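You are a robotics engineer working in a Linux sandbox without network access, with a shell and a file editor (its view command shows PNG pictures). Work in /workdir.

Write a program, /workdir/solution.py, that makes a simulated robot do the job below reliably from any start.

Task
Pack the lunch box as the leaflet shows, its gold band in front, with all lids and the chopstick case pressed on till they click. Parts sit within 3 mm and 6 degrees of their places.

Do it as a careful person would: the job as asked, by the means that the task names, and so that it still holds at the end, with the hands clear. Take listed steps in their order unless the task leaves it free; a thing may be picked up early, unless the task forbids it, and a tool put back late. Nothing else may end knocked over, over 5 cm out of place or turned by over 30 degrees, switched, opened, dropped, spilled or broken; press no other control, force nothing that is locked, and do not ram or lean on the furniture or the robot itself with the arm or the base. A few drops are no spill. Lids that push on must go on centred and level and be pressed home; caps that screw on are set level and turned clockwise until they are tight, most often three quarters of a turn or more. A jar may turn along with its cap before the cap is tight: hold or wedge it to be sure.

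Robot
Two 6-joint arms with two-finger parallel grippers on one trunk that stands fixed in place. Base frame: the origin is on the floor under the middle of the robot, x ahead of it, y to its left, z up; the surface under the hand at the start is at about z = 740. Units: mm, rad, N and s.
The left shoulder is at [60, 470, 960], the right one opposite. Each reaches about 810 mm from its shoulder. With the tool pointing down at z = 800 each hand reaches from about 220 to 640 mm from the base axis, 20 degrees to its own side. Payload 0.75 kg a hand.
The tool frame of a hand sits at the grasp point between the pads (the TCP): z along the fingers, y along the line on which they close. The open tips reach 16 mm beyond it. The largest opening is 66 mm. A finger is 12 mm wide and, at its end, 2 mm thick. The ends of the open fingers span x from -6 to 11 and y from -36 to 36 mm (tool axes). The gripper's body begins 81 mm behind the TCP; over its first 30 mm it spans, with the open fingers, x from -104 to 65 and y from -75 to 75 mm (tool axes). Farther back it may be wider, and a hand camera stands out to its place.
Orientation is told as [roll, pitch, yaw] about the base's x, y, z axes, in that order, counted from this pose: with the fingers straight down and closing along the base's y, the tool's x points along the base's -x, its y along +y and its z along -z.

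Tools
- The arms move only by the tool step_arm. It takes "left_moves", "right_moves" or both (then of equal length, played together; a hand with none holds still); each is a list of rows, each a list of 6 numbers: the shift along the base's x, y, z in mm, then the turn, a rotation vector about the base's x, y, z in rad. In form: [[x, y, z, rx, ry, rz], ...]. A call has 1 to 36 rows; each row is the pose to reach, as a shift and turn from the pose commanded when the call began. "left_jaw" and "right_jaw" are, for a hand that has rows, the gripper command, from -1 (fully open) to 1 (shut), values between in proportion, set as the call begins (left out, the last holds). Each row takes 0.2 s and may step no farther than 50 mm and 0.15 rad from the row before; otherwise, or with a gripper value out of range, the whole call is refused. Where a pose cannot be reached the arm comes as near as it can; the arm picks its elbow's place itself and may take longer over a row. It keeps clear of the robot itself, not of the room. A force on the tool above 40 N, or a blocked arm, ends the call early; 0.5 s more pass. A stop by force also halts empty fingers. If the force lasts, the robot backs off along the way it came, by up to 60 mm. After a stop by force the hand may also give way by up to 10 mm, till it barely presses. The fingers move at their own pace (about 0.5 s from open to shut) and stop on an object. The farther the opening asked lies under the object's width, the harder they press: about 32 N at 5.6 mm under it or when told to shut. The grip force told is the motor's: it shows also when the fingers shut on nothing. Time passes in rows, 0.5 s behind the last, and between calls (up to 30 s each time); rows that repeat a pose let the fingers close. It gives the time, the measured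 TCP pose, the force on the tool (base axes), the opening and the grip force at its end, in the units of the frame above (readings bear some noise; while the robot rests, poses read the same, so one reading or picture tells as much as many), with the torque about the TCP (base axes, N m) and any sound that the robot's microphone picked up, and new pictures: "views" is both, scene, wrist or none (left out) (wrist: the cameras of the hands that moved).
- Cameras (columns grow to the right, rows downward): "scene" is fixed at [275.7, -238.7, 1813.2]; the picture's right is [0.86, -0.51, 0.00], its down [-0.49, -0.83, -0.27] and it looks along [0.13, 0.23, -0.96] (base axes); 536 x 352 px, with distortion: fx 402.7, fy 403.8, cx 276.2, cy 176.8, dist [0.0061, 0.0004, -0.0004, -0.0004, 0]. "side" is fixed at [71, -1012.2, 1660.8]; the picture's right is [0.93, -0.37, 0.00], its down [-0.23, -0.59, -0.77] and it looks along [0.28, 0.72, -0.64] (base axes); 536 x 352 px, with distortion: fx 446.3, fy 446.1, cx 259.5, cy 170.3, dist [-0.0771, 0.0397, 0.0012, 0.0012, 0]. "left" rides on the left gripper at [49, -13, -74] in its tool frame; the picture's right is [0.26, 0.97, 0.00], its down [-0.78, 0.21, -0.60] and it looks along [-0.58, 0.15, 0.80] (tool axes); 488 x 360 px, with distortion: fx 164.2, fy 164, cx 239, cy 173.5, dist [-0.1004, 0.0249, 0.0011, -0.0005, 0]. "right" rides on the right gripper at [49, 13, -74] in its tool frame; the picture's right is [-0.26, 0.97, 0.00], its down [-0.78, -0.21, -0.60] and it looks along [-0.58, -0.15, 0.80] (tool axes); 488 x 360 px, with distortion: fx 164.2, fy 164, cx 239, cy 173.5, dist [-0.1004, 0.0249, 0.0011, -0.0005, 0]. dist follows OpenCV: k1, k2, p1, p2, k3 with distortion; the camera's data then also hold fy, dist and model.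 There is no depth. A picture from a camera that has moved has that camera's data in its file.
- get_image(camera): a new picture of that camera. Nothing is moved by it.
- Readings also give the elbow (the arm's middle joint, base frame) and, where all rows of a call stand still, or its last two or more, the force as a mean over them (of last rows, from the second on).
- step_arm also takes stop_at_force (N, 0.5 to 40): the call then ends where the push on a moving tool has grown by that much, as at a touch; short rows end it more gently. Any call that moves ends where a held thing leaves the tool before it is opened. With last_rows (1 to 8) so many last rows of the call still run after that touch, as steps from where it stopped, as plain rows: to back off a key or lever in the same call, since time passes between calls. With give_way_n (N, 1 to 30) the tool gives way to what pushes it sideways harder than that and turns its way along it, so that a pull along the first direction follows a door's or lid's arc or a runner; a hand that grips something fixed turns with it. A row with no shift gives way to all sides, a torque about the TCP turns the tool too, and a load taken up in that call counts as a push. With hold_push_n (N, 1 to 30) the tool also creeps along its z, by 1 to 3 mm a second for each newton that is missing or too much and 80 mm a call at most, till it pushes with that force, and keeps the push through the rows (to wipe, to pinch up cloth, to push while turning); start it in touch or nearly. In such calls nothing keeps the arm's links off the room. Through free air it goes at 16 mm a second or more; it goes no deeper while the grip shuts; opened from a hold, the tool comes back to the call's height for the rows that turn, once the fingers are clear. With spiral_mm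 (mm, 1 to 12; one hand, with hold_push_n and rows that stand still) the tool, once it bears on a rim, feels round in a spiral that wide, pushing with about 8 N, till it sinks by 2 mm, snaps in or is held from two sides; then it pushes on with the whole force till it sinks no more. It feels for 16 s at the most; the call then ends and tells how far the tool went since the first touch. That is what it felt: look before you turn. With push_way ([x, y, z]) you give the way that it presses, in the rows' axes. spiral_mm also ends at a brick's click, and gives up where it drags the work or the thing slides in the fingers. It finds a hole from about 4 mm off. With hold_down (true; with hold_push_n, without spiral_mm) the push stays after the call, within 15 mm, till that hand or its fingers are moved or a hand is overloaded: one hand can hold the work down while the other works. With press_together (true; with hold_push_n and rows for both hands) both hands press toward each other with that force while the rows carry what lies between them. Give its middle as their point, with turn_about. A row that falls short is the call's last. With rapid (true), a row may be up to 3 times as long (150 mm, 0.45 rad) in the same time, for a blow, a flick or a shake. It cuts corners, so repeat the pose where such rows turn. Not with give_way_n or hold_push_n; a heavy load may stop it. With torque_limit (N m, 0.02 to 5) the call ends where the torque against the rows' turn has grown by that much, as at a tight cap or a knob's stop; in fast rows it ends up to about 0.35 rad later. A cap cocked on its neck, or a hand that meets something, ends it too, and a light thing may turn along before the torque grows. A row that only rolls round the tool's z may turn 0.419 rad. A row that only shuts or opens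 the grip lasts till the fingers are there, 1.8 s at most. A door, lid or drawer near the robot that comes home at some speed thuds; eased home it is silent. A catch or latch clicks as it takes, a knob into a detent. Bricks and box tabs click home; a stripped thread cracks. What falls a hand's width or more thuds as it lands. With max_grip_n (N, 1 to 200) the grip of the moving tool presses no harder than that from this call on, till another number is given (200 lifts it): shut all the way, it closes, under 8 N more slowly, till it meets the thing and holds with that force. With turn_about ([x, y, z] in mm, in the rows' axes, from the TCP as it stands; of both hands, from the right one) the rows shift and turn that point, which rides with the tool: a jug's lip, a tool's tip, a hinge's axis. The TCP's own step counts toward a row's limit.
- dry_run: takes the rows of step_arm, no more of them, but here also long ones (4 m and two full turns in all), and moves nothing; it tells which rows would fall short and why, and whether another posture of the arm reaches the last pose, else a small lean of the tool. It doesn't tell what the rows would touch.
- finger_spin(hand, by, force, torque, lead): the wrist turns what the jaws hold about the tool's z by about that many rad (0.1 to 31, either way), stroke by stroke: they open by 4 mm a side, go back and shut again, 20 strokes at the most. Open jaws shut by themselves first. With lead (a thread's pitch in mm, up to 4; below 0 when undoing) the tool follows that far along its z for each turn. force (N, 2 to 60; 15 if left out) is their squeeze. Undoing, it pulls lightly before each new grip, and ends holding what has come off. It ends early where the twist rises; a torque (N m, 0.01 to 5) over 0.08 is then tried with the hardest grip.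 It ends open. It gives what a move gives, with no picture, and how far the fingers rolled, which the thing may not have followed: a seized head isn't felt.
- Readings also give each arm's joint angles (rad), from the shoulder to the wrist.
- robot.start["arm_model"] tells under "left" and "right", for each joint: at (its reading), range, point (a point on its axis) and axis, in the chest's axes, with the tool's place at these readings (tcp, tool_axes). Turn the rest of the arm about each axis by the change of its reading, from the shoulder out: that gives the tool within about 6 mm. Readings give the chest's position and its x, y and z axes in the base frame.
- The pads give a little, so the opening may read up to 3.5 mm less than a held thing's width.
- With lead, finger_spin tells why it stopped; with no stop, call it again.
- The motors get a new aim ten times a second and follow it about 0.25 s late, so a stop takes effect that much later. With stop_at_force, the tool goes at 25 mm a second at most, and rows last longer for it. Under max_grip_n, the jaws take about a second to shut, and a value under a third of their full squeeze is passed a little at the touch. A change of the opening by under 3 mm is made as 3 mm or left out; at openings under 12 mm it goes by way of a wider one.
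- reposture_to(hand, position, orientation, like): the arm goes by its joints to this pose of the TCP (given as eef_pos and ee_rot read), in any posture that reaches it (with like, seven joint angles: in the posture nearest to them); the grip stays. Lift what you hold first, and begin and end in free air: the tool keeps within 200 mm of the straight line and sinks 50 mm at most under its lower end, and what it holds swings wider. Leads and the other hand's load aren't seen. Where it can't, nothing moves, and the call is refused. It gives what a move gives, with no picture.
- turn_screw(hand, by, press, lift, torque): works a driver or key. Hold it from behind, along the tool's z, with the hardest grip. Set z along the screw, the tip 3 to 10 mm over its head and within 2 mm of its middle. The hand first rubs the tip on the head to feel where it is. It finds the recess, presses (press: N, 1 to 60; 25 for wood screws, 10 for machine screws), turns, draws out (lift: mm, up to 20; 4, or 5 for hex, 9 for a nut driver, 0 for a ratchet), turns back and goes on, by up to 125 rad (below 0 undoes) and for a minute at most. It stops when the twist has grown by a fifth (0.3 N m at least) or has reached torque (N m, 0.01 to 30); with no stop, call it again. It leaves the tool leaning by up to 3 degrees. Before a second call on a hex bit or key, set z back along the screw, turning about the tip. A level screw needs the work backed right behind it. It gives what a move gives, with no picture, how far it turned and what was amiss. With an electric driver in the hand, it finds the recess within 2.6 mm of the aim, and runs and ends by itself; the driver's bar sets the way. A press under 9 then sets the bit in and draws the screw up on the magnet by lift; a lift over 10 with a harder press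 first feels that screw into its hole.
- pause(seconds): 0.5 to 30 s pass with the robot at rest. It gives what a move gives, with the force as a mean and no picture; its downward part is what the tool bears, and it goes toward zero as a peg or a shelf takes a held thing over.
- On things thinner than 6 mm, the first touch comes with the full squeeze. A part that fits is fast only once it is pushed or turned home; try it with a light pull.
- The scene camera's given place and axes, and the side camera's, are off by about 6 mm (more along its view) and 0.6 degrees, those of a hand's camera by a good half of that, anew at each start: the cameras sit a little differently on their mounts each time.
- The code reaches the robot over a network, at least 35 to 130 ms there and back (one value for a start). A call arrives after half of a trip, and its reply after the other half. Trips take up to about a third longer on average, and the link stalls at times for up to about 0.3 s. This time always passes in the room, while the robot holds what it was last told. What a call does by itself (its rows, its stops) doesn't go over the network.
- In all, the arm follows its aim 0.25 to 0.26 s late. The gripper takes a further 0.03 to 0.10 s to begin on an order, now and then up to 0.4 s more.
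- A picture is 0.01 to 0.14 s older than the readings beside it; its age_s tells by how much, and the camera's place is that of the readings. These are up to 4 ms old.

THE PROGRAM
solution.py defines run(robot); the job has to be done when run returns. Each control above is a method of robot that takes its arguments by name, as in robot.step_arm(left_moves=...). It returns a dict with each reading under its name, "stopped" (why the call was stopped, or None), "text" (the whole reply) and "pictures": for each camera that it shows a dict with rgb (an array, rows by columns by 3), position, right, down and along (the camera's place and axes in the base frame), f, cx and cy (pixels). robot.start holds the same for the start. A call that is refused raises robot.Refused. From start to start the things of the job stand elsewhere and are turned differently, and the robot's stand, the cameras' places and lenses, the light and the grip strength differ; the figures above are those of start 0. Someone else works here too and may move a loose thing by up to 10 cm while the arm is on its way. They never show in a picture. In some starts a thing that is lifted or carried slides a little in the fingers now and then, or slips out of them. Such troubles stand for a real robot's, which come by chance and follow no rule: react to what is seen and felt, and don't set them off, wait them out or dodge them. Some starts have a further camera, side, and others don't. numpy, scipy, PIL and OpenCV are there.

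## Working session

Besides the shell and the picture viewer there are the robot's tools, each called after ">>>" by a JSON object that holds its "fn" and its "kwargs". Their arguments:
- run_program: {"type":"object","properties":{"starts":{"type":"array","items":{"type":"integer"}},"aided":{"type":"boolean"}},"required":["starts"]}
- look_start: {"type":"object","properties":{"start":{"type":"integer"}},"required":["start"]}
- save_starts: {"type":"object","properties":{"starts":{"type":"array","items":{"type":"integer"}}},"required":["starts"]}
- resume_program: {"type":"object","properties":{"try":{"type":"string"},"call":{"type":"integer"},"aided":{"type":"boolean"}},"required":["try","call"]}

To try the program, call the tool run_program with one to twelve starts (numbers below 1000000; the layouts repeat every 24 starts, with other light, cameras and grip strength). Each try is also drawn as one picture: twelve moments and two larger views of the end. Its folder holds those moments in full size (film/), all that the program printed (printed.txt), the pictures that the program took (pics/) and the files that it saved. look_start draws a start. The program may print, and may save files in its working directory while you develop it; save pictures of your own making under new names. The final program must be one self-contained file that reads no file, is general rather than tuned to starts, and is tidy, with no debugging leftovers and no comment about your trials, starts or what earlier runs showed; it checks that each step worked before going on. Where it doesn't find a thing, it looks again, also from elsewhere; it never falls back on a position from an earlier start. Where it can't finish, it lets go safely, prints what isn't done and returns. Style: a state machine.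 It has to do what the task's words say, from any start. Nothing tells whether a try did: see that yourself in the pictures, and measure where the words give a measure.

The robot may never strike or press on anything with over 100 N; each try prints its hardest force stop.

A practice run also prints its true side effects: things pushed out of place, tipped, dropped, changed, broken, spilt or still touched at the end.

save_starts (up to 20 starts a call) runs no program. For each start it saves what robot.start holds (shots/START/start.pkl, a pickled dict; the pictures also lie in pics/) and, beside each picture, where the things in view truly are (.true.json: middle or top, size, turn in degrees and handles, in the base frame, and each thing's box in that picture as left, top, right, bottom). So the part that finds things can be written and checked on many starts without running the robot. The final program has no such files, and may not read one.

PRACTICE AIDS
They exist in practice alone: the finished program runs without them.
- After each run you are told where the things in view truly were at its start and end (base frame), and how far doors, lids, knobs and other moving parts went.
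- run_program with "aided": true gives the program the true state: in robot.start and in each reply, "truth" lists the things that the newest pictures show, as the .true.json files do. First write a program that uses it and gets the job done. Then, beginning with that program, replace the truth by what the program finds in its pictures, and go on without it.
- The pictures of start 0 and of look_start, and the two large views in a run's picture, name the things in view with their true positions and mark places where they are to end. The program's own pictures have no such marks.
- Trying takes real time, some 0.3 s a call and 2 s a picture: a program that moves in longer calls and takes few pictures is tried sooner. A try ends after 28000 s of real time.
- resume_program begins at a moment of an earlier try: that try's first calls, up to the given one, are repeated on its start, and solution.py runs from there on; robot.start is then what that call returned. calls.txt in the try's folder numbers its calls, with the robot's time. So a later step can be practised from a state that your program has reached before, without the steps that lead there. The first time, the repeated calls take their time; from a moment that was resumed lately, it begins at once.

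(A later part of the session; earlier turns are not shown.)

View /workdir/tmp/l_a.png

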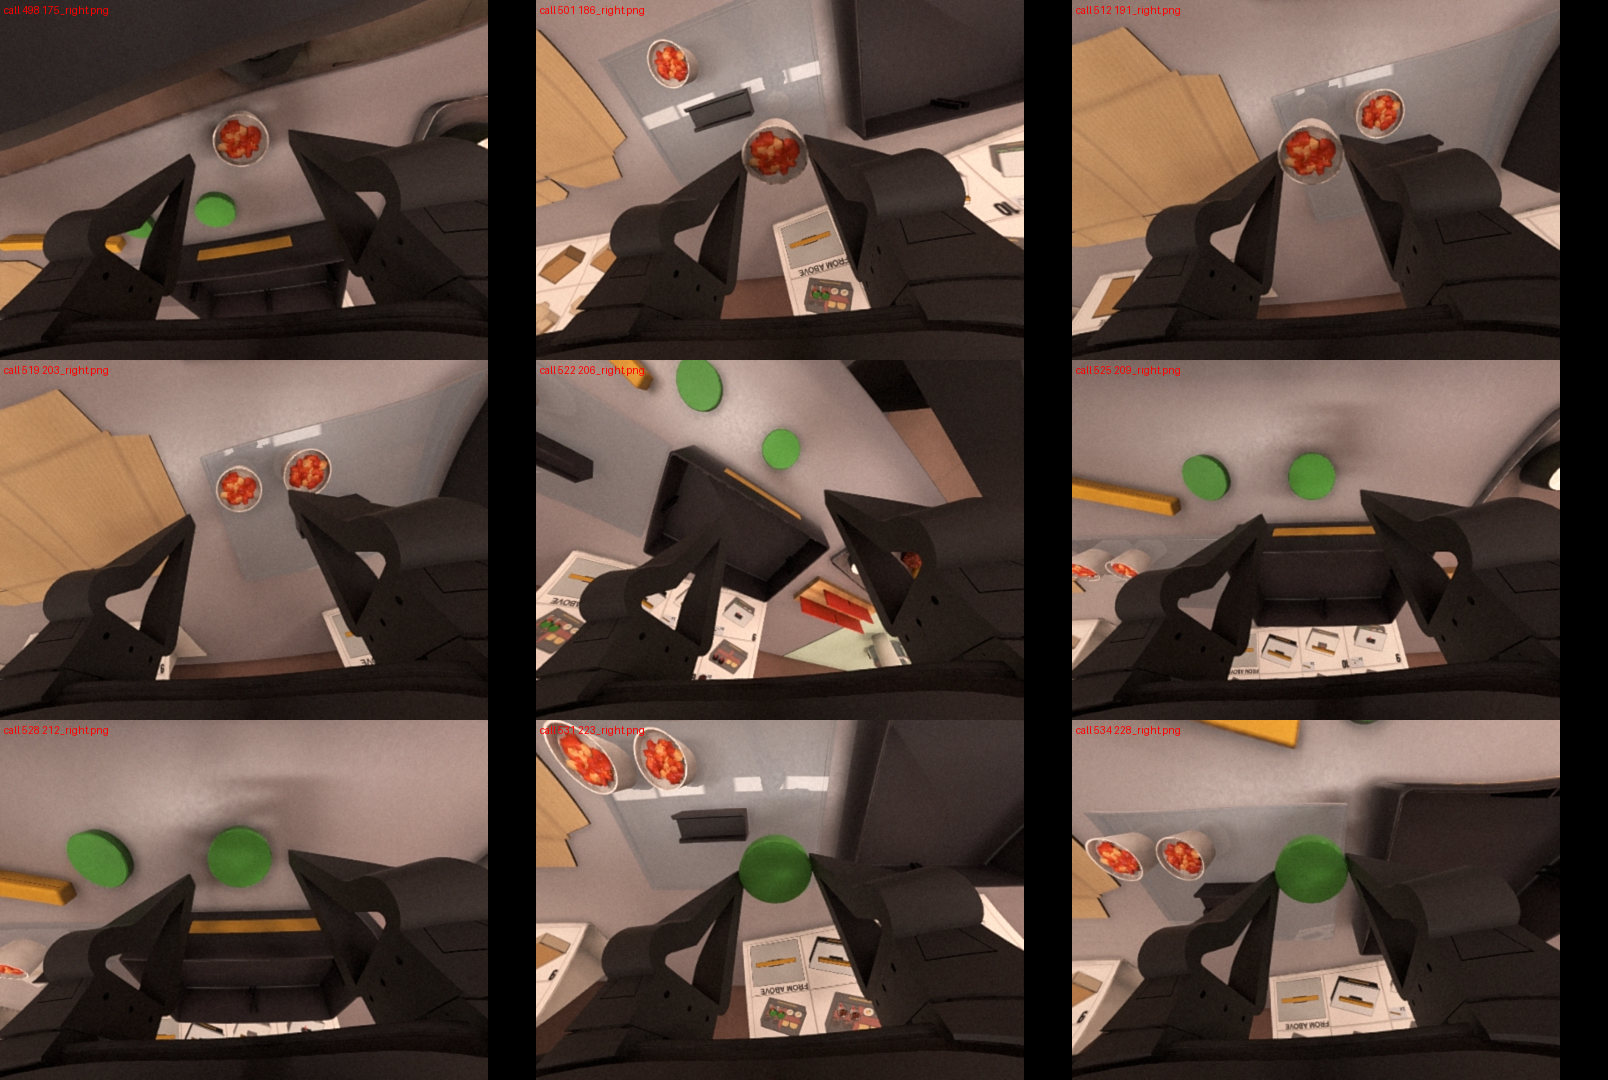

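View /workdir/tmp/l_b.png

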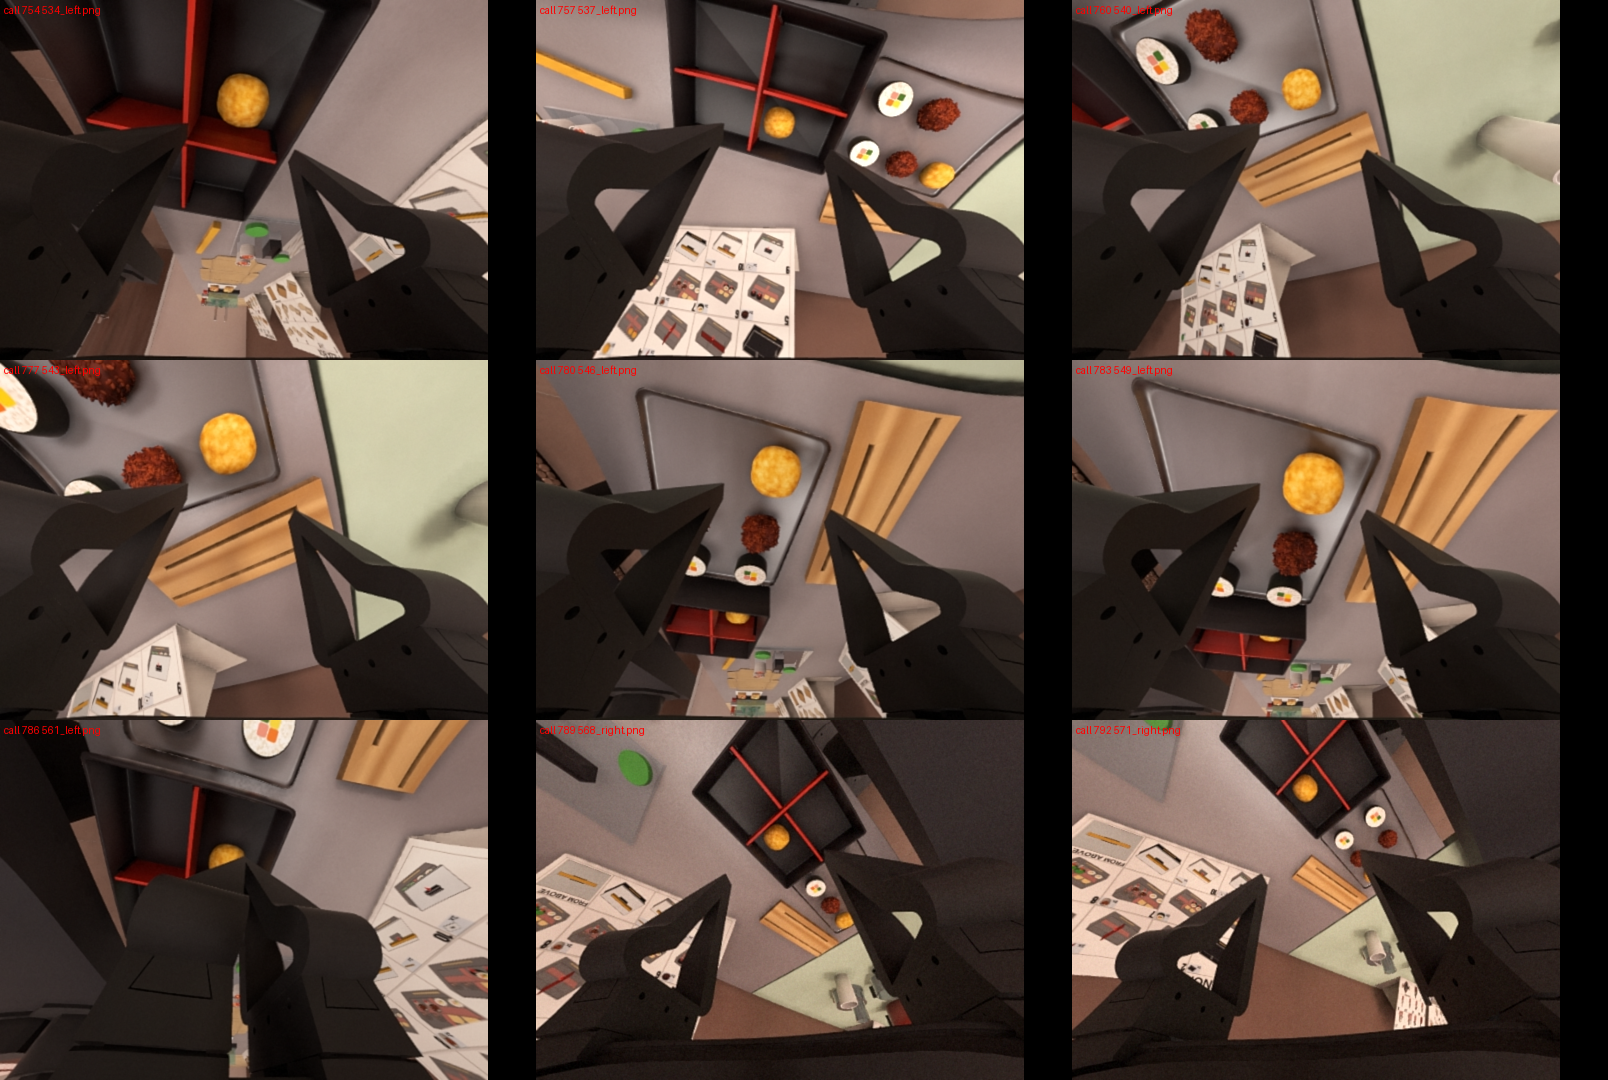

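View /workdir/tmp/l_c.png

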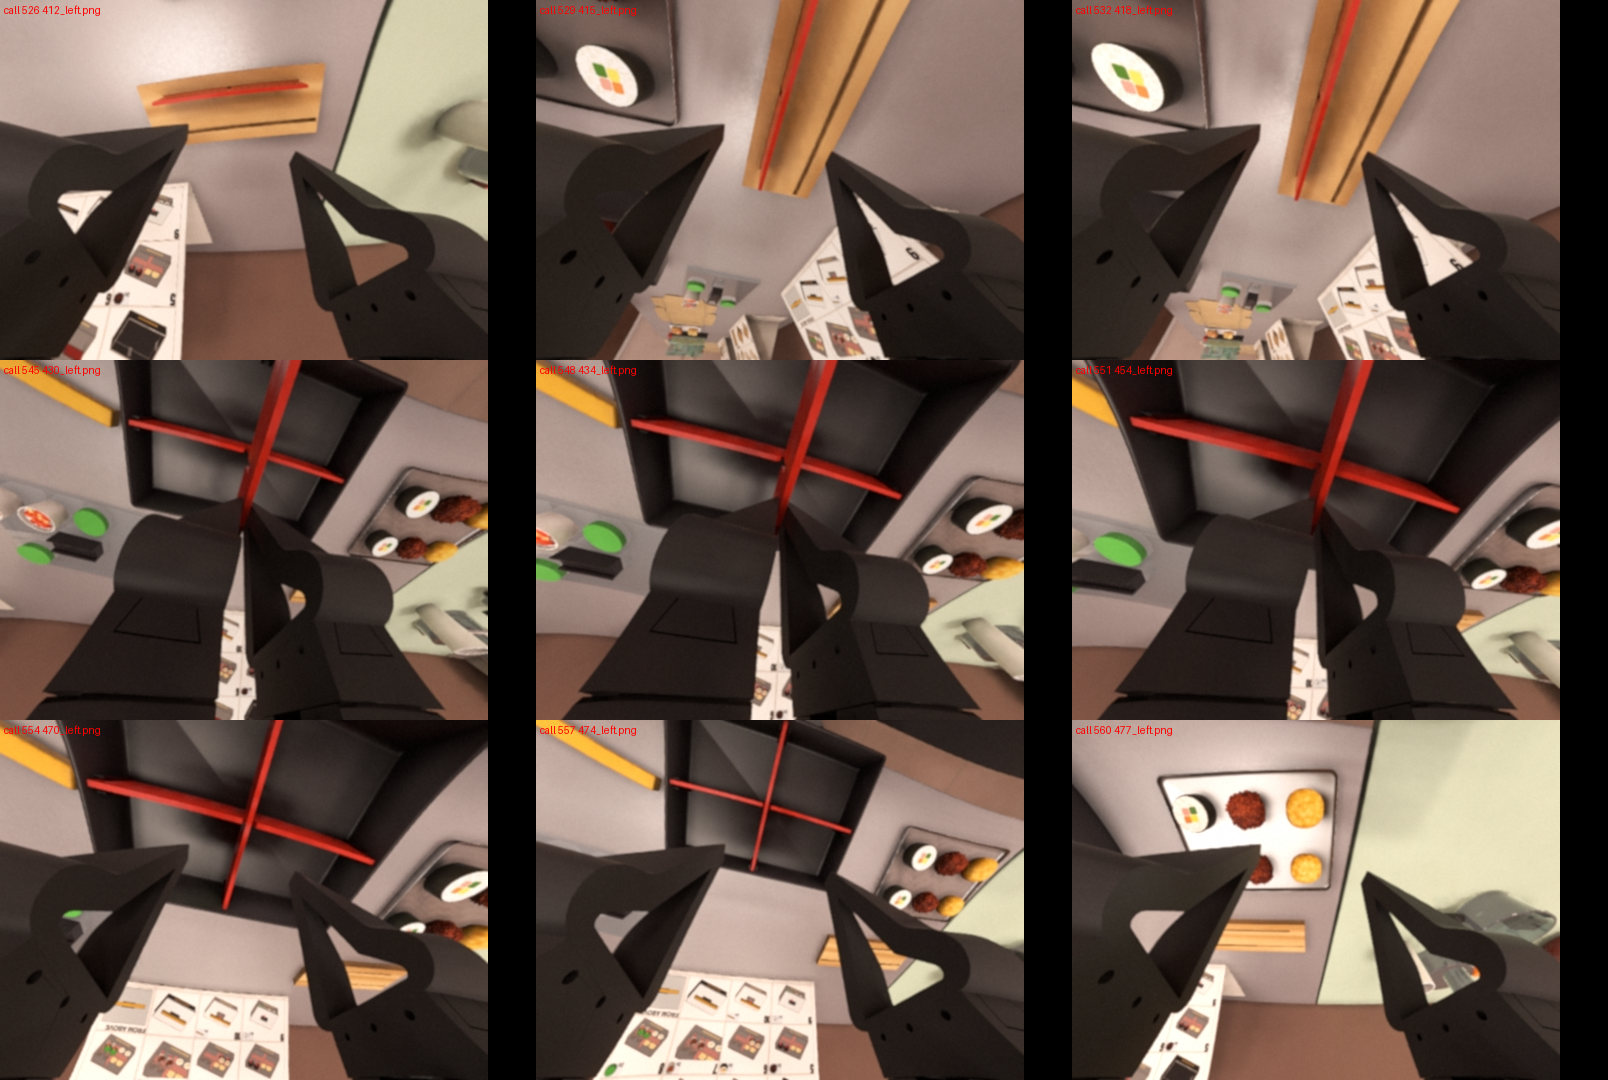

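View /workdir/tmp/l_d.png

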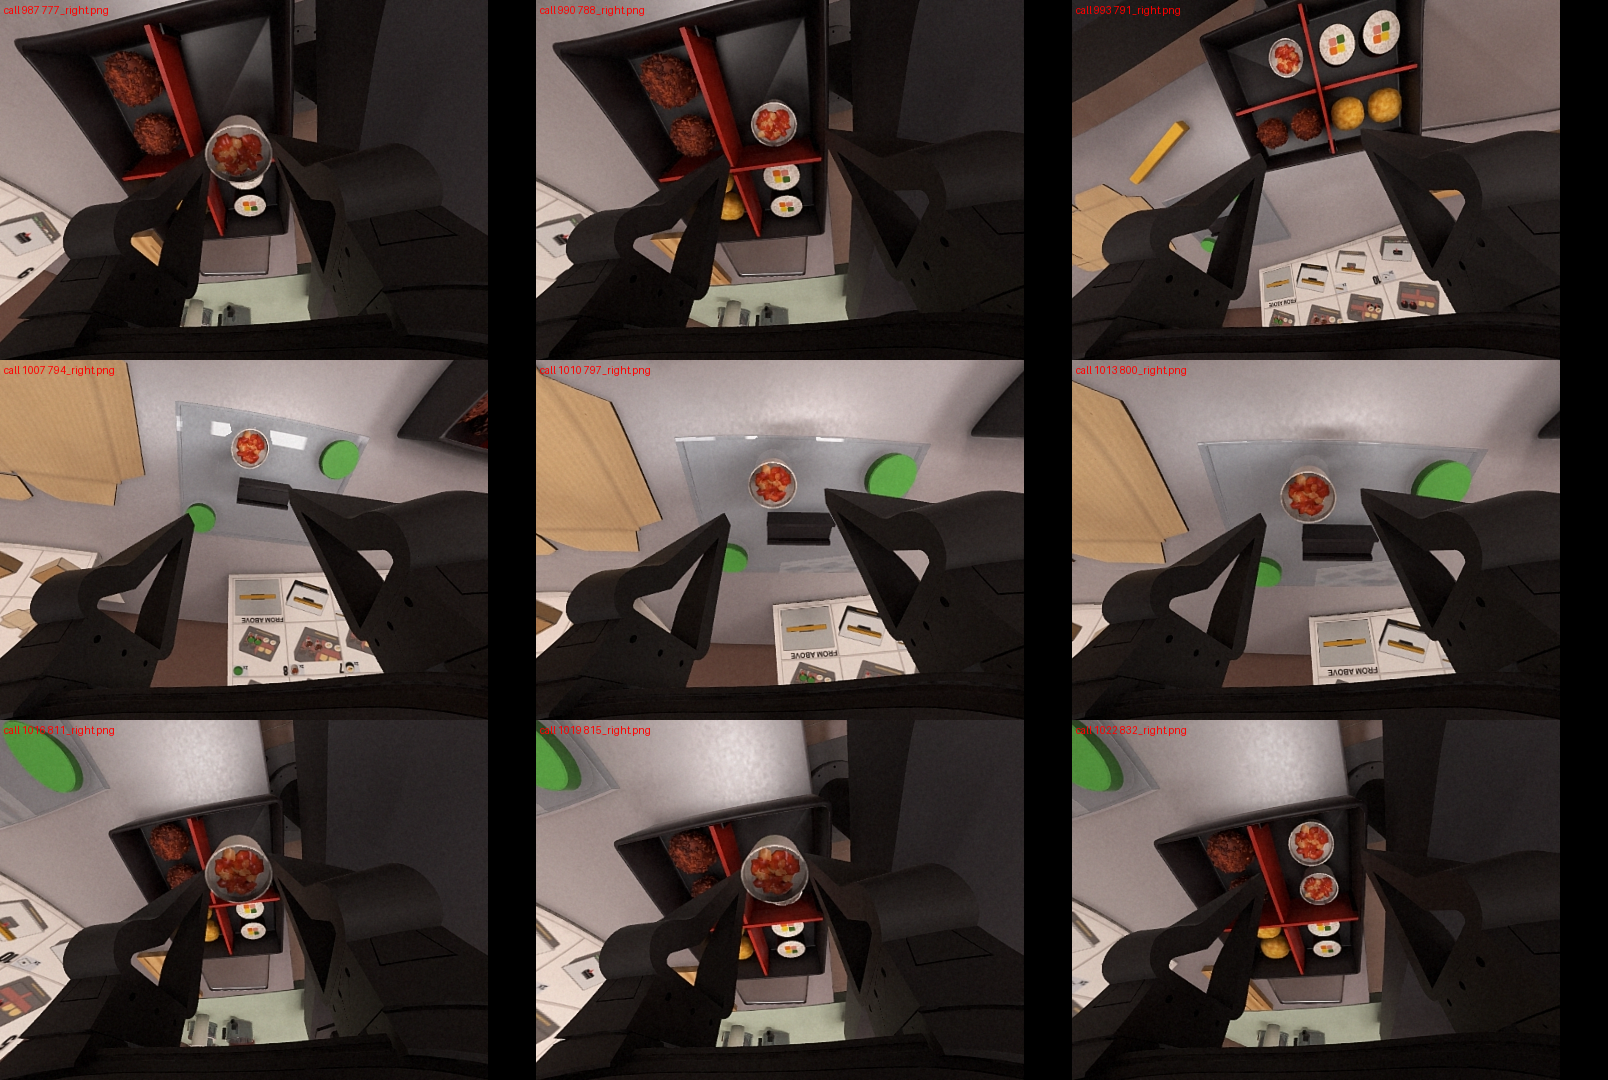

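```bash
cd /workdir; cat runs/069_start501/pics/561_left.json; echo; wc -l solution.py; grep -n "reposture_to\|class .*Exception\|class .*Error\|raise Dropped\|raise Lost\|Slipped\|Lost\|Dropped\|stopped" solution.py | head -70
```

```text
{"position": [345.1, 33.2, 940.3], "right": [0.9847, 0.1721, 0.0272], "down": [0.1222, -0.7932, 0.5966], "along": [0.1242, -0.5842, -0.8021], "f": 164.2, "cx": 239.0, "cy": 173.5, "fy": 164.0, "dist": [-0.1004, 0.0249, 0.0011, -0.0005, 0], "model": "radial", "age_s": 0.107}
2749 solution.py
24:class Failed(Exception):
28:class Stopped(Exception):
230:            if reply["stopped"]:
232:                raise Stopped(reply["stopped"])
243:            self.read(self.robot.reposture_to(hand=self.side, position=self.command[0].tolist(),
```

```bash
cd /workdir; grep -n "^class \|^def \|^    def " solution.py | cut -c1-130
```

```text
24:class Failed(Exception):
28:class Stopped(Exception):
34:def turn(vector):
39:def turn_of(matrix):
44:def rot_z(angle):
49:def rot_y(angle):
54:def wrap(angle, period=2 * np.pi):
58:def length(vector):
62:def distance(a, b):
67:def flat_pose(x, y, z, yaw=0.0):
71:def yaw_of(pose):
75:def swivel(a, b):
80:def compose(a, b):
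84:def inverse(a):
88:def apply(pose, points):
92:def nudged(pose, step):
97:def difference(a, b):
102:def raised(pose, height):
106:def backed(tool, way):
111:def hand_turn(yaw, lean=0.0):
132:def forward(shoulder, q):
139:def backward(shoulder, pose):
152:class Arm:
155:    def __init__(self, robot, side):
172:    def read(self, reply):
181:    def pose(self):
184:    def pose_at(self, q):
188:    def joints(self, pose):
192:    def margin(self, pose, twist=1.5):
200:    def jacobian(self, q, point):
206:    def lag(self, q, way):
214:    def send(self, commands, **options):
236:    def restart(self):
246:    def follow(self, goals):
260:    def line(self, start, end, pace):
272:    def move(self, *poses, pace=30.0):
278:    def swing(self, pose):
284:    def reach(self, pose, point):
290:    def settle(self, pose, point=TIP, within=0.8, tries=4):
303:    def wrist_step(self, point, shift, axes=np.eye(3)):
308:    def nudge(self, pose, point, within=0.6, tries=6, lever=30.0, axes=np.eye(3)):
322:    def rock_down(self, depth, point, spot, sway):
330:    def sink(self, depth, force, step=1.5, steady=None, way=-UP):
352:    def level(self, point, gap):
360:    def grip(self, width, force=200.0, rows=3):
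366:    def look(self):
381:def camera_pose(picture):
386:def sample(image, pixels):
390:class View:
393:    def __init__(self, picture, arm):
402:    def update(self):
410:    def hide(self, corners, mask, margin=3):
419:    def project(self, points):
422:    def pixels(self, local):
431:    def shows(self, pixels, hidden=None):
436:    def darkness(self):
439:    def colours(self):
448:    def hues(self):
454:def polyline(corners, outward, spacing=5.0, trim=2.0):
465:def block_outline(low, high, eye, feet=True, spacing=5.0):
480:def hull_outline(corners, eye, spacing=2.5):
497:def lathe(*profile):
503:def block(size, foot=0.0):
508:def rounded(corners, radius):
515:class Fit:
523:class Sight:
531:    def find(self, pose, reach, least):
555:def fit_outline(sights, pose, spread, reaches=(8, 4, 2.5), least=0.08, roughness=0.4, pivot=(0, 0, 0)):
584:def finger_outline(width):
593:def fit_mount(views):
607:def grid_points(low, high, cell, height):
613:def mosaic(views, feature, points, steepest=0.95):
626:def search(views, feature, size, height, low, high, round_shape=False, known=(), hollow=False):
674:def box_outline(eye):
686:def blackness(view):
691:def search_box(view, low=WORK_LOW + [100, 150], high=WORK_HIGH):
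700:def fit_box(view, pose, spread, reaches=(8, 4, 2.5)):
711:def aimed(arm, eye, target, yaw):
720:def view_pose(arm, target, height, back=0.0, aside=0.0, roll=0.0):
733:def calibrate(arms, mounts, sightings, box):
746:    def install(x):
753:    def misses(x):
762:def rest_pose(arm):
766:def hub_pose(arm):
771:def travel(arm, pose, height=900.0, pace=40.0):
784:def find_box(arms):
796:def aligned(pose, like):
801:def tint_of(views):
810:def calibrate_arms(arms):
827:def solve_calibration(arms, views, box):
858:def ramp(values, start, end):
862:def is_red(view):
866:def is_green(view):
871:def is_yellow(view):
876:def is_brown(view):
880:def is_kimchi(view):
884:def is_white(view):
888:def is_filling(view):
896:def is_black(view):
900:def redness(view):
905:def greenness(view):
910:def yellowness(view):
915:def brownness(view):
920:def whiteness(view):
924:def rim_light(view):
930:class Kind:
945:    def round(self):
949:    def edible(self):
953:    def slots(self):
957:    def snaps(self):
960:    def outline(self, eye):
992:class Part:
1007:def leaflet():
1020:def fit_edges(kind, views, pose, spread, reaches, neighbours, pivot=(0, 0, 0)):
1030:def fit_part(kind, views, pose, spread, reaches=(8, 4, 2.5), neighbours=()):
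1040:def fit_held(kind, view, pose, pads, neighbours):
1049:def upright(kind, pose, height):
1054:def skin_of(kind, view, pose, half=11.9):
1064:def fit_skin(kind, skin, view, pose, held, across=7.0):
1073:    def seen(step, half=11.9):
1077:    def misses(step):
1093:def fit_skins(part, view, pose, held=False):
1107:def beyond(points, pose, size, is_round=False):
1113:def footprint(pose, size):
1117:def rectangle(size, height=0.0):
1123:def sides(pose, size, thickness):
1133:def banded(box, views):
1137:    def gold(pose):
1145:def table_edge(views):
1153:class Scene:
1156:    def __init__(self, box, views):
1163:    def of(self, *kinds):
1166:    def place_of(self, part):
1173:    def put(self, part, pose):
1181:    def is_in_box(self, part):
1184:    def twins(self, part, pose):
1189:    def move_box(self, box):
1195:    def slide_tray(self, way):
1202:    def ground(self, part, point):
1219:    def locate(self, part, views, low=WORK_LOW, high=WORK_HIGH):
1251:    def find_all(self, views):
1261:    def place_supports(self):
1272:    def solids(self, without=(), walls=True):
1285:    def top(self, without=()):
1289:def clearance(points, solids):
1308:def finger_points():
1319:def hand_points(width):
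1325:def pinching(point, yaw, lean):
1331:def pointing(arm, spot):
1339:def grips(kind):
1351:def alike(kind, pose, tilted):
1362:def strain(arm, pose):
1368:def easiest(arm, grip, poses, solids, width, room, least=-1.5):
1385:class Transfer:
1398:    def holds(self):
1403:def opening_for(tool, width, solids):
1414:def plan_transfer(arms, kind, start, goal, solids):
1428:def parking(scene, part):
1442:def plan_route(scene, arms, part, goals):
1449:    def onward(start):
1460:def box_room(scene, box):
1468:def plan_station(scene, arms):
1489:def tray_is_in_the_way(scene, arms):
1498:def between(a, b):
1505:def plan_slide(scene, station):
1507:    def worth(path):
1523:def plan_drag(scene, arms, path):
1558:def middle_of(kind):
1562:def rolled(kind, pose, angle):
1568:def is_nori(view):
1573:def body_sights(kind, view):
1577:    def silhouette(eye):
1580:    def flank(eye):
1586:    def rim(radius, height, steep=0.0):
1605:def fit_body(kind, sights, pose, across, turned, reaches=(12, 8, 5, 3)):
1611:def refit_body(kind, view, pose, across, turned):
1617:def tumbles(kind):
1626:def shade(image, view, pose, points):
1630:def shows_top(part, view, pose):
1646:def right_way_up(part, views, pose):
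1656:    def facing(option):
1672:def hide_walls(scene, view, point):
1680:def locate_fallen(scene, part, views, spot, span):
1697:    def worth(fit):
1724:def loose_grips(kind, pose):
1745:def hand_gap(grips, widths):
1754:def aside(arm, tool):
1759:def plan_meeting(arms, grips):
1774:def plan_rescue(arms, part, pose, places, solids):
1783:    def taking(arm, effort, width, grip):
1792:    def putting(arm, width, grip):
1817:def plan_dislodge(scene, arms, kind, pose):
1836:def is_bare(view, spot):
1843:def shows_whole_box(view, box):
1848:def flaw_of(part, off, slack):
1863:class Job:
1866:    def __init__(self, robot):
1876:    def run(self):
1888:    def start(self):
1893:    def goal(self):
1898:    def held_point(self):
1902:    def flaw(self, part, slack):
1907:    def use(self, arm):
1915:    def above(self, tool, grip=None, room=10.0):
1923:    def nearest_first(self, point):
1927:    def holding(self):
1931:    def close_on(self, plan, pose, force):
1940:    def let_go(self, width):
1949:    def drag(self, grip, path):
1962:    def touch(self, arm, spots, clear):
1986:    def look_over(self, arm, point, height=300.0, roll=0.0, back=30.0):
1991:    def look_close(self, arm, part):
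1997:    def look_across(self, arm):
2004:    def look_round(self, point, scale):
2014:    def see_box(self, view, spread=4.0, least=0.65):
2022:    def see_part(self, part, view, spread=4.0, least=0.6):
2034:    def see_start(self, view, spread, least=0.6):
2041:    def see_contents(self, parts, views):
2052:    def see_neighbours(self, view):
2065:    def see_held(self, view):
2080:    def see_goal(self, view, spread):
2090:    def find_box(self):
2112:    def find_part(self, part):
2137:    def find_fallen(self, part):
2162:    def survey(self):
2178:    def level_tray(self):
2183:    def shift_tray(self):
2201:    def choose_station(self):
2207:    def clear_way(self):
2214:    def fetch_box(self):
2239:    def level_box(self):
2253:    def next_step(self):
2261:    def review(self):
2271:    def choose_transfer(self):
2280:    def adopt(self, plan, final):
2293:    def is_all_but_there(self):
2300:    def approach(self):
2330:    def search_part(self):
2337:    def take(self):
2372:    def shift(self):
2382:    def vantage(self):
2391:    def carry(self):
2421:    def search_goal(self):
2435:    def put_back(self):
2447:    def try_again(self):
2457:    def ease_over(self, tries=6):
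2464:    def short_of_goal(self):
2468:    def slot_in(self):
2498:    def set_down(self):
2502:    def ease_in(self):
2511:    def cap(self):
2524:    def set_on(self):
2538:    def release(self):
2544:    def note_click(self):
2552:    def press(self):
2575:    def inspect(self):
2594:    def search_fallen(self):
2607:    def rescue(self, pose):
2623:    def dislodge(self):
2639:    def pick_up(self):
2668:    def hand_over(self):
2692:    def meet(self, give, take):
2710:    def recover(self):
2733:    def finish(self):
2748:def run(robot):
```

```bash
cd /workdir; sed -n 210,300p solution.py; sed -n 360,380p solution.py; sed -n 1863,1948p solution.py; sed -n 2086,2160p solution.py; sed -n 2250,2456p solution.py
```

```text
        back = np.array([-0.003, -radius * 7e-5, -0.011, -0.0015, -0.0025, -0.0025])
        forth = np.array([0.003, -0.003, -0.002, 0.0015, 0.0025, 0.0025])
        return np.where(way > 0, forth + self.trim[1], back + self.trim[0])

    def send(self, commands, **options):
        """Play commanded joint angles, one row each, split up where a row would be too long."""
        poses, last = [], self.command
        for q in commands:
            pose = forward(self.shoulder, q)
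            step = difference(pose, last)
            parts = int(max(length(step[:3]) / 48, length(step[3:]) / 0.14)) + 1
            poses += [nudged(last, step * (i + 1) / parts) for i in range(parts)]
            last = pose
        while poses:
            count = len(poses) if len(poses) <= 36 else 18
            batch, poses = poses[:count], poses[count:]
            rows = [difference(pose, self.command).tolist() for pose in batch]
            self.command = batch[-1]
            reply = self.robot.step_arm(**{self.side + "_moves": rows}, **options)
            self.read(reply)
            if reply["stopped"]:
                self.command, self.aim = forward(self.shoulder, self.q), self.q
                raise Stopped(reply["stopped"])
            if any("out of reach" in key for key in reply):
                self.restart()

    def restart(self):
        """Make the commanded pose known again, where the arm stands."""
        self.way, self.aim = np.ones(6), self.q
        self.command = forward(self.shoulder, self.q + self.lag(self.q, self.way))
        angles = Rotation.from_matrix(self.command[1] @ np.diag([-1.0, 1.0, -1.0])).as_euler("xyz")
        posture = list(self.reply[self.side + "_joint angles"])
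        with contextlib.suppress(self.robot.Refused):
            self.read(self.robot.reposture_to(hand=self.side, position=self.command[0].tolist(),
                                              orientation=angles.tolist(), like=posture))

    def follow(self, goals):
        """Lead the joints through these readings, and rest at the last."""
        command, last = backward(self.shoulder, self.command), self.aim
        commands = []
        for q in goals:
            onward = (q - last) * self.way
            moving = (onward > 0) | (onward < -0.004)
            self.way = np.where(onward < -0.004, -self.way, self.way)
            command = np.where(moving, q + self.lag(q, self.way), command)
            last = np.where(moving, q, last)
            commands.append(command)
        self.aim = last
        self.send(commands + commands[-1:])

    def line(self, start, end, pace):
        """Readings along a straight line, pace mm a row; the wrist's roll goes the way that its joint allows."""
        a, b = self.joints(start), self.joints(end)
        roll = b[5] - a[5]
        step = difference((end[0], end[1] @ rot_z(-roll)), start)
        rows = int(max(length(step[:3]), 280 * length(step[3:]), 200 * abs(roll)) / pace) + 1
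        path = []
        for share in np.arange(1, rows + 1) / rows:
            position, tool = nudged(start, step * share)
            path.append(self.joints((position, tool @ rot_z(roll * share))))
        return path

    def move(self, *poses, pace=30.0):
        """Go through these poses on straight lines, and ease into the last."""
        stops = (self.pose_at(self.aim),) + poses
        path = [self.aim] + [q for a, b in zip(stops, poses) for q in self.line(a, b, pace)]
        self.follow(path[1:-1] + [path[-1] + share * (path[-2] - path[-1]) for share in (0.4, 0.1, 0.0)])

    def swing(self, pose):
        """Go to a pose joint by joint, however far the wrist has to bend for it."""
        start, step = self.aim, self.joints(pose) - self.aim
        rows = int(abs(step).max() / 0.07) + 4
        self.follow([start + step * (1 - np.cos(np.pi * row / rows)) / 2 for row in range(1, rows + 1)])

    def reach(self, pose, point):
        """Go straight to a pose nearby, wherever the fingers point, and make up for falling short."""
        self.move(pose, pace=10)
        self.follow([self.aim + self.joints(pose) - self.q] * 2)
        self.nudge(pose, point, within=0.8, tries=4, axes=pose[1])

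    def settle(self, pose, point=TIP, within=0.8, tries=4):
        """Come to a pose with each joint moving as it will on the way down, till a point of the tool is in place."""
        goal = self.joints(pose)
        down = self.joints(raised(pose, -40)) - goal
        for _ in range(tries):
            self.way, self.aim = np.where(abs(down) > 0.004, np.sign(down), 1.0), goal
            self.send([goal + self.lag(goal, self.way) - share * self.way * SWING
                       for share in (1.0, 0.7, 0.45, 0.3, 0.2, 0.1, 0.0, 0.0)])
            self.trim[(self.way > 0).astype(int), range(6)] += 0.6 * np.clip(goal - self.q, -0.01, 0.01)
            error = apply(self.pose, point) - apply(pose, point)
            if length(error[:2]) < within and abs(error[2]) < 2 * within:
    def grip(self, width, force=200.0, rows=3):
        """Set the opening, or shut with width 0, and wait for the fingers."""
        jaw = float(np.clip(1 - width / 33.0, -1, 1))
        self.shut = width == 0
        self.send([backward(self.shoulder, self.command)] * rows, max_grip_n=force, **{self.side + "_jaw": jaw})

    def look(self):
        """A picture from this hand, at rest."""
        self.read(self.robot.pause(seconds=0.5))
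        return View(self.robot.get_image(camera=self.side)["pictures"][self.side], self)


# ---------------------------------------------------------------- pictures

# A finger's outline as the camera sees it, and corners of its hull; y counts from the pad.
FINGER_OUTLINE = np.array([[-24.1, 5.85, -45.0], [-2.2, -0.1, 16.0], [7.9, 0.1, 16.0], [15.2, 17.55, -22.0]])
FINGER_HULLS = (np.vstack([FINGER_OUTLINE, [[-27, 6, -58], [-27, 26, -58], [0, 7, -75]]]),
                np.array([[15, 3, -22], [15, 17.5, -22], [24, 23, -40], [32, 27, -54], [32, 6, -54], [24, 27, -72],
                          [-14, 6, -75], [-27, 26, -58]]))


class Job:
    """The state machine: each state is a method that gives the next."""

    def __init__(self, robot):
        self.robot = robot
        self.arms = [Arm(robot, "left"), Arm(robot, "right")]
        self.arm = self.arms[0]                     # the one at work
        self.scene = self.station = None
        self.part = self.plan = None                # the part in work, and how it is moved
        self.lie = self.seat = None                 # that move's start and goal, in the frames that they go with
        self.box_ready = self.goal_checked = self.taken = False
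        self.slides = self.stops = self.reviews = 0

    def run(self):
        state = self.survey
        while state is not None:
            try:
                state = state()
            except Stopped:
                state = self.recover
            except (Failed, self.robot.Refused) as failure:
                print(f"Giving up: {failure}.")
                state = self.finish

    @property
    def start(self):
        """The pose from which the part in work is taken, as that part was last seen."""
        return compose(self.part.pose, self.lie)

    @property
    def goal(self):
        """The pose in which it is put down, as the box or the part under it was last seen."""
        return compose(self.plan.base.pose if self.plan.base else self.scene.box, self.seat)

    @property
    def held_point(self):
        """The held part's origin, in the tool's axes."""
        return inverse(self.plan.grip)[0]

    def flaw(self, part, slack):
        return flaw_of(part, compose(inverse(self.scene.place_of(part)), part.pose), slack)

    # ---- moving

    def use(self, arm):
        """Get the other hand out of this one's way."""
        for other in self.arms:
            if other is not arm and distance(other.pose, rest_pose(other)) > 20:
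                self.arm = other
                travel(other, rest_pose(other))
        self.arm = arm

    def above(self, tool, grip=None, room=10.0):
        """A tool pose raised till the hand, and the part that it has by this grip, clear all that stands about."""
        lowest = apply(tool, hand_points(OPEN))[:, 2].min()
        if grip is not None:
            lowest = min(lowest, apply(compose(tool, inverse(grip)), block(self.part.kind.size))[:, 2].min())
            lowest -= self.part.place[0][2] * self.part.clicked
        return raised(tool, self.scene.top([self.part]) + room - lowest)

    def nearest_first(self, point):
        """The arms, with an empty hand before a full one and otherwise the nearer first."""
        return sorted(self.arms, key=lambda arm: (arm.shut, length(point - arm.shoulder)))

    def holding(self):
        """Whether the part that has been taken is still between the fingers."""
        return self.taken and self.plan.holds

    def close_on(self, plan, pose, force):
        """Shut a plan's hand on the part that has this pose, and note where the pads have it; tells whether they do."""
        arm, closing = plan.arm, plan.grip[1][:, 1]
        arm.grip(0, force, rows=9)
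        off = apply(inverse(pose), apply(arm.pose, PAD)) - apply(plan.grip, PAD)
        plan.grip = plan.grip[0] + off - (off @ closing) * closing, plan.grip[1]
        arm.clicked = False
        return plan.holds and (self.part.kind.edible or -3.5 < arm.width - plan.width < 3)

    def let_go(self, width):
        """Open the fingers to this width, and draw the hand straight up."""
        arm = self.arm
        tool, self.taken = arm.pose, False
        arm.grip(width, rows=4)
        arm.move(raised(tool, 22), pace=7)
        arm.move(self.above(tool, room=25.0), pace=20)
        arm.grip(OPEN)

            return True
        seen = self.see_box(view, spread, 0.3 if self.part.kind is BOX_LID else 0.65)
        return (base is not None and self.see_part(base, view, 1.5 if seen else spread)) or seen

    def find_box(self):
        """Look for the box from above with either hand, each time where it last showed; once shut, for its lid."""
        lid = self.scene.lid
        if lid.clicked:
            view = self.look_across(self.nearest_first(lid.pose[0])[0])
            if self.see_part(lid, view, least=0.5) or self.find_part(lid):
                return
            raise Failed("the shut box is not found again")
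        box, height = self.scene.box, 330.0
        for arm, roll in itertools.product(self.nearest_first(box[0]), (0.0, 0.0, 0.8, -0.8)):
            view = self.look_over(arm, box[0], height, roll * arm.sign)
            if box is self.scene.box and self.see_box(view):
                return
            guess, height = search_box(view, box[0][:2] - 300, box[0][:2] + 300), 390.0
            if guess is not None:
                fit = fit_box(view, aligned(guess, self.scene.box), [15, 15, 1, 0.003, 0.003, 0.1], (16, 10, 6, 4, 2.5))
                box = flat_pose(*fit.pose[0][:2], TABLE, yaw_of(fit.pose))
                if fit.support > 0.75 and shows_whole_box(view, box):
                    self.scene.move_box(box)
                    return
        raise Failed("the lunch box is not found again")

    def find_part(self, part):
        """Look for a part round where it was, then all over the table; tells whether it stands anywhere.

        What is glimpsed far from where it was counts only once a look from above bears it out.
        """
        scene, before, views = self.scene, part.pose, []
        near = [(self.nearest_first(before[0])[0], before[0], 150.0)]
        far = [(arm, np.r_[spot, TABLE], 600.0) for arm in self.arms for spot in SURVEY[arm.side]]
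        for (arm, spot, span), slant in itertools.product(near + far, ((0.0, 30.0), (1.2, 130.0), (-1.2, 30.0))):
            views = views[-8:] + [self.look_over(arm, spot, 260.0, *slant)]
            low, high = np.maximum(before[0][:2] - span, WORK_LOW), np.minimum(before[0][:2] + span, WORK_HIGH)
            pose = scene.locate(part, views, low, high)
            if pose is None:
                continue
            scene.put(part, (pose[0], before[1]) if part.kind.round else aligned(pose, before))
            if distance(pose, before) > 120:
                views.append(self.look_over(self.nearest_first(pose[0])[0], pose[0], 260.0, *slant))
                if not self.see_part(part, views[-1], least=0.55):
                    scene.put(part, before)
                    continue
            part.overlooked += distance(pose, before) < 7
            return True
        part.astray = before[0]
        return False

    def find_fallen(self, part):
        """The pose of a part that may lie any way up: round where it went astray, or else anywhere on the table."""
        kind = part.kind
        least, enough = (0.45, 0.6) if kind in (CUP, RICE) else (0.35, 0.5)     # white is more easily mistaken
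        best = least, None
        for spot in (part.astray[:2],) + SURVEY["left"] + SURVEY["right"]:
            views = self.look_round(np.r_[spot, TABLE + 15], 1.5)
            worth, pose = locate_fallen(self.scene, part, views, np.array(spot), 220.0)
            if worth > least - 0.1:
                middle = apply(pose, middle_of(kind))
                views = self.look_round(middle, 1.0 if kind.round else 1.5)
                if kind.round and beyond(middle, self.scene.box, BOX) < 0:
                    self.see_box(views[0], 8.0)
                    for view in views:
                        hide_walls(self.scene, view, middle)
                closer = locate_fallen(self.scene, part, views, middle[:2], max(kind.patch[:2]) / 2 + 45)
                best = max(best, closer, key=FIRST)
            if best[0] > enough:
                break
        if best[1] is None:
            raise Failed(f"the {kind.name} is not found again")
        return best[1]

    # ---- states: getting ready

    # ---- states: one part after the other

    def next_step(self):
        if not self.box_ready:
            return self.clear_way if self.station else self.choose_station
        last, self.part = self.part, next((part for part in self.scene.parts if not part.packed), None)
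        if self.part is self.scene.lid and last is not self.part and self.reviews < 3:
            return self.review
        return self.approach if self.part else self.finish

    def review(self):
        """Look into the box once more before it is shut; what no longer sits in its place is packed anew."""
        self.reviews += 1
        self.find_box()
        parts = [part for part in self.scene.parts[:-2] if part.kind is not CUP and part.flaw is None]
        seen = self.see_contents(parts, [self.look_across(arm) for arm in self.nearest_first(self.scene.box[0])])
        for part in parts:
            part.packed = part in seen and self.flaw(part, 2.0 + 0.15 * self.reviews) is None
        return self.next_step

    def choose_transfer(self):
        """Plan the next move of the part in work; tells whether there is one."""
        part, scene = self.part, self.scene
        goals = [scene.place_of(part)] if self.box_ready else parking(scene, part)
        plan, direct = plan_route(scene, self.arms, part, goals)
        if plan.arm is not None:
            self.adopt(plan, direct and self.box_ready)
        return plan.arm is not None

    def adopt(self, plan, final):
        """Make this the move of the part in work, tied to what it starts from and to what it ends on."""
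        part, scene = self.part, self.scene
        self.plan, self.goal_checked, plan.final = plan, False, final
        if final and part.astray is None and self.is_all_but_there():
            plan.base = part
        elif final:
            plan.base = None if part.clicked else part.base
        elif beyond(plan.goal[0], scene.lid.pose, BOX_LID.size) < 0:
            plan.base = scene.lid
        self.lie = compose(inverse(part.pose), plan.start)
        self.seat = compose(inverse(plan.base.pose if plan.base else scene.box), plan.goal)

    def is_all_but_there(self):
        """Whether the part in work needs no more than a small shift, which is then reckoned from the part itself."""
        part, plan = self.part, self.plan
        square = (part.kind.edible or part.kind is CASE) and swivel(plan.start, plan.goal) < 0.15
        near = distance(plan.start, plan.goal) < 9 and plan.start[1][2, 2] > 0.999
        return near and (square or part.kind is CUP or part.clicked)

    def approach(self):
        """Plan how to take the part, look over it and its neighbours, and measure it from above that grip."""
        part = self.part
        if part.astray is not None:
            return self.search_fallen
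        part.tries += 1
        if part.tries > 12:
            raise Failed(f"the {part.kind.name} does not get to its place")
        if not self.choose_transfer():
            if not self.box_ready or distance(self.scene.box, self.station) < 15:
                raise Failed(f"no hand can bring the {part.kind.name} to its place")
            self.box_ready, self.slides = False, 0
            return self.clear_way
        arm = self.plan.arm
        if not self.scene.is_in_box(part):
            view = self.look_over(arm, part.pose[0], 230.0, back=30.0 + 50.0 * (part.overlooked % 3))
            if not self.see_start(view, 4.0):
                return self.search_part
            if part.kind.round and not self.see_neighbours(view):
                return self.approach
        if part.kind.edible and not part.skins:
            view = self.look_close(arm, part)
            if not self.see_start(view, 2.0):
                return self.search_part
            part.skins = skin_of(part.kind, view, part.pose),
        self.use(arm)
        travel(arm, self.above(compose(self.start, self.plan.grip), room=20.0))
        seen = self.see_start(arm.look(), 3.0 if part.kind.round else 1.5, least=0.45)
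        return self.take if seen else self.search_part

    def search_part(self):
        """Look for the part in work, and first for the box if it was last seen in or on that."""
        part = self.part
        if part.astray is None and part is not self.scene.lid and beyond(part.pose[0], self.scene.box, BOX) < 0:
            self.find_box()
        return self.next_step if part.astray is None and self.find_part(part) else self.search_fallen

    def take(self):
        """Measure the part once more from just above it, grip it and lift it."""
        part, plan, arm = self.part, self.plan, self.arm
        kind, tool = part.kind, compose(self.start, plan.grip)
        solids = self.scene.solids([part, part.base] if part.clicked else [part])
        rise = next(h for h in np.arange(kind.size[2] - kind.pinch[1] + 16, 200, 3)
                    if clearance(apply(raised(tool, h), hand_points(OPEN)), solids) > 3)
        arm.move(raised(tool, rise), pace=20)
        view = arm.look()
        if not self.see_start(view, 1.5, least=0.45):
            return self.search_part
        if kind.edible:
            part.skins = part.skins[0], skin_of(kind, view, part.pose)
        tool = compose(self.start, plan.grip)
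        opening = opening_for(tool, plan.width, solids)
        arm.grip(opening)
        arm.settle(raised(tool, rise), within=1.2)
        if clearance(apply(tool, hand_points(opening)), solids) > 0:
            arm.move(raised(tool, 0.7), pace=8)
        else:
            arm.sink(rise, 10.0, step=3.0)
        if arm.pose[0][2] > tool[0][2] + 8:
            self.let_go(opening)
            return self.search_part if plan.base is part or part.clicked else self.rescue(part.pose)
        arm.nudge(tool, PAD, within=1.0, tries=2)
        self.taken = self.close_on(plan, self.start, kind.squeeze)
        if not self.taken:
            self.let_go(opening)
            return self.search_part
        if plan.base is part:
            return self.shift
        arm.move(raised(tool, 20), pace=7)
        arm.move(self.above(tool, plan.grip), pace=20)
        return self.carry

    def shift(self):
        """Get ready for a small shift.  A food is lifted just clear, and seen for how it has turned in the grip."""
        plan, arm = self.plan, self.arm
        if self.part.kind.edible:
            grip = plan.grip
            arm.move(raised(arm.pose_at(arm.aim), 6), pace=3)
            self.see_held(arm.look())
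            plan.grip = compose(flat_pose(0, 0, 0, yaw_of(compose(plan.grip, inverse(grip)))), grip)
        return self.set_on if self.part.kind is CASE else self.ease_in

    def vantage(self):
        """Where the hand first looks at its goal from: over it, or aside so that the part does not hide its base."""
        plan = self.plan
        hover = self.above(compose(self.goal, plan.grip), plan.grip, 45.0)
        shifts = itertools.product((0, 20), (30, 70, 0), (-60, 60, -40 * plan.arm.sign))
        spots = [(np.r_[(plan.base.pose[0] - hover[1] @ [x, y, 0])[:2], hover[0][2] - lower], hover[1])
                 for lower, x, y in shifts if plan.base]
        return next((spot for spot in spots if plan.arm.margin(spot) > 5), hover)

    def carry(self):
        """Bring the part over its goal, and measure both: first from afar, then from close by."""
        plan, arm = self.plan, self.plan.arm
        if plan.onward:
            return self.hand_over
        if plan.base is self.part:
            return self.put_back
        self.use(arm)
        low = self.above(compose(self.goal, plan.grip), plan.grip)
        on_the_way = map(arm.pose_at, arm.line(arm.pose, low, 25))      # a long part dips an end as the wrist turns
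        dip = max(self.above(tool, plan.grip)[0][2] - tool[0][2] for tool in on_the_way)
        travel(arm, low, low[0][2] + dip, pace=25)
        arm.move(self.vantage(), pace=20)
        for spread in (4.0, 1.2):
            view = arm.look()
            if not self.holding():
                return self.recover
            self.see_held(view)
            if not self.see_goal(view, spread) and not self.goal_checked:
                return self.search_goal
            self.goal_checked = True
            hover = self.above(compose(self.goal, plan.grip), plan.grip, 7.0)
            travel(arm, hover, arm.pose[0][2], pace=15)
            arm.settle(hover, self.held_point, tries=1 if spread > 2 else 4)
        if self.part.kind.slots:
            return self.slot_in
        if self.part.kind.snaps and plan.final and not self.part.clicked:
            return self.cap if self.part.kind is CUP_LID else self.set_on
        return self.set_down

    def search_goal(self):
        """Look with the free hand whether what the held part is to go in or on has been moved."""
        scene = self.scene
        box, lid = scene.box, scene.lid.pose
        if self.plan.base is scene.lid:
            if not self.find_part(scene.lid):
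                raise Failed("the box lid is not found again")
            scene.put(scene.lid, lid if distance(scene.lid.pose, lid) < 5 else scene.lid.pose)
        else:
            self.find_box()
            scene.move_box(box if distance(scene.box, box) < 5 else scene.box)
        self.goal_checked = True
        return self.carry if strain(self.plan.arm, compose(self.goal, self.plan.grip)) < np.inf else self.put_back

    def put_back(self):
        """Stand the held part where it was taken from."""
        plan, arm = self.plan, self.plan.arm
        tool = compose(self.start, plan.grip)
        self.use(arm)
        travel(arm, self.above(tool, plan.grip))
        arm.settle(self.above(tool, plan.grip), self.held_point)
        arm.move(raised(tool, 12), pace=7)
        arm.sink(12, 5.0)
        self.let_go(self.part.kind.pinch[0] + 8)
        return self.next_step

    def try_again(self):
        """Lift a part that has met something on its way down."""
        self.part.tries += 1
        self.arm.move(self.above(self.arm.pose, self.plan.grip), pace=8)
        if self.part.tries > 12:
            raise Failed(f"the {self.part.kind.name} does not go in")
        if self.part.tries % 3:
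            return self.carry
        return self.put_back if self.part.kind.round else self.search_goal
```

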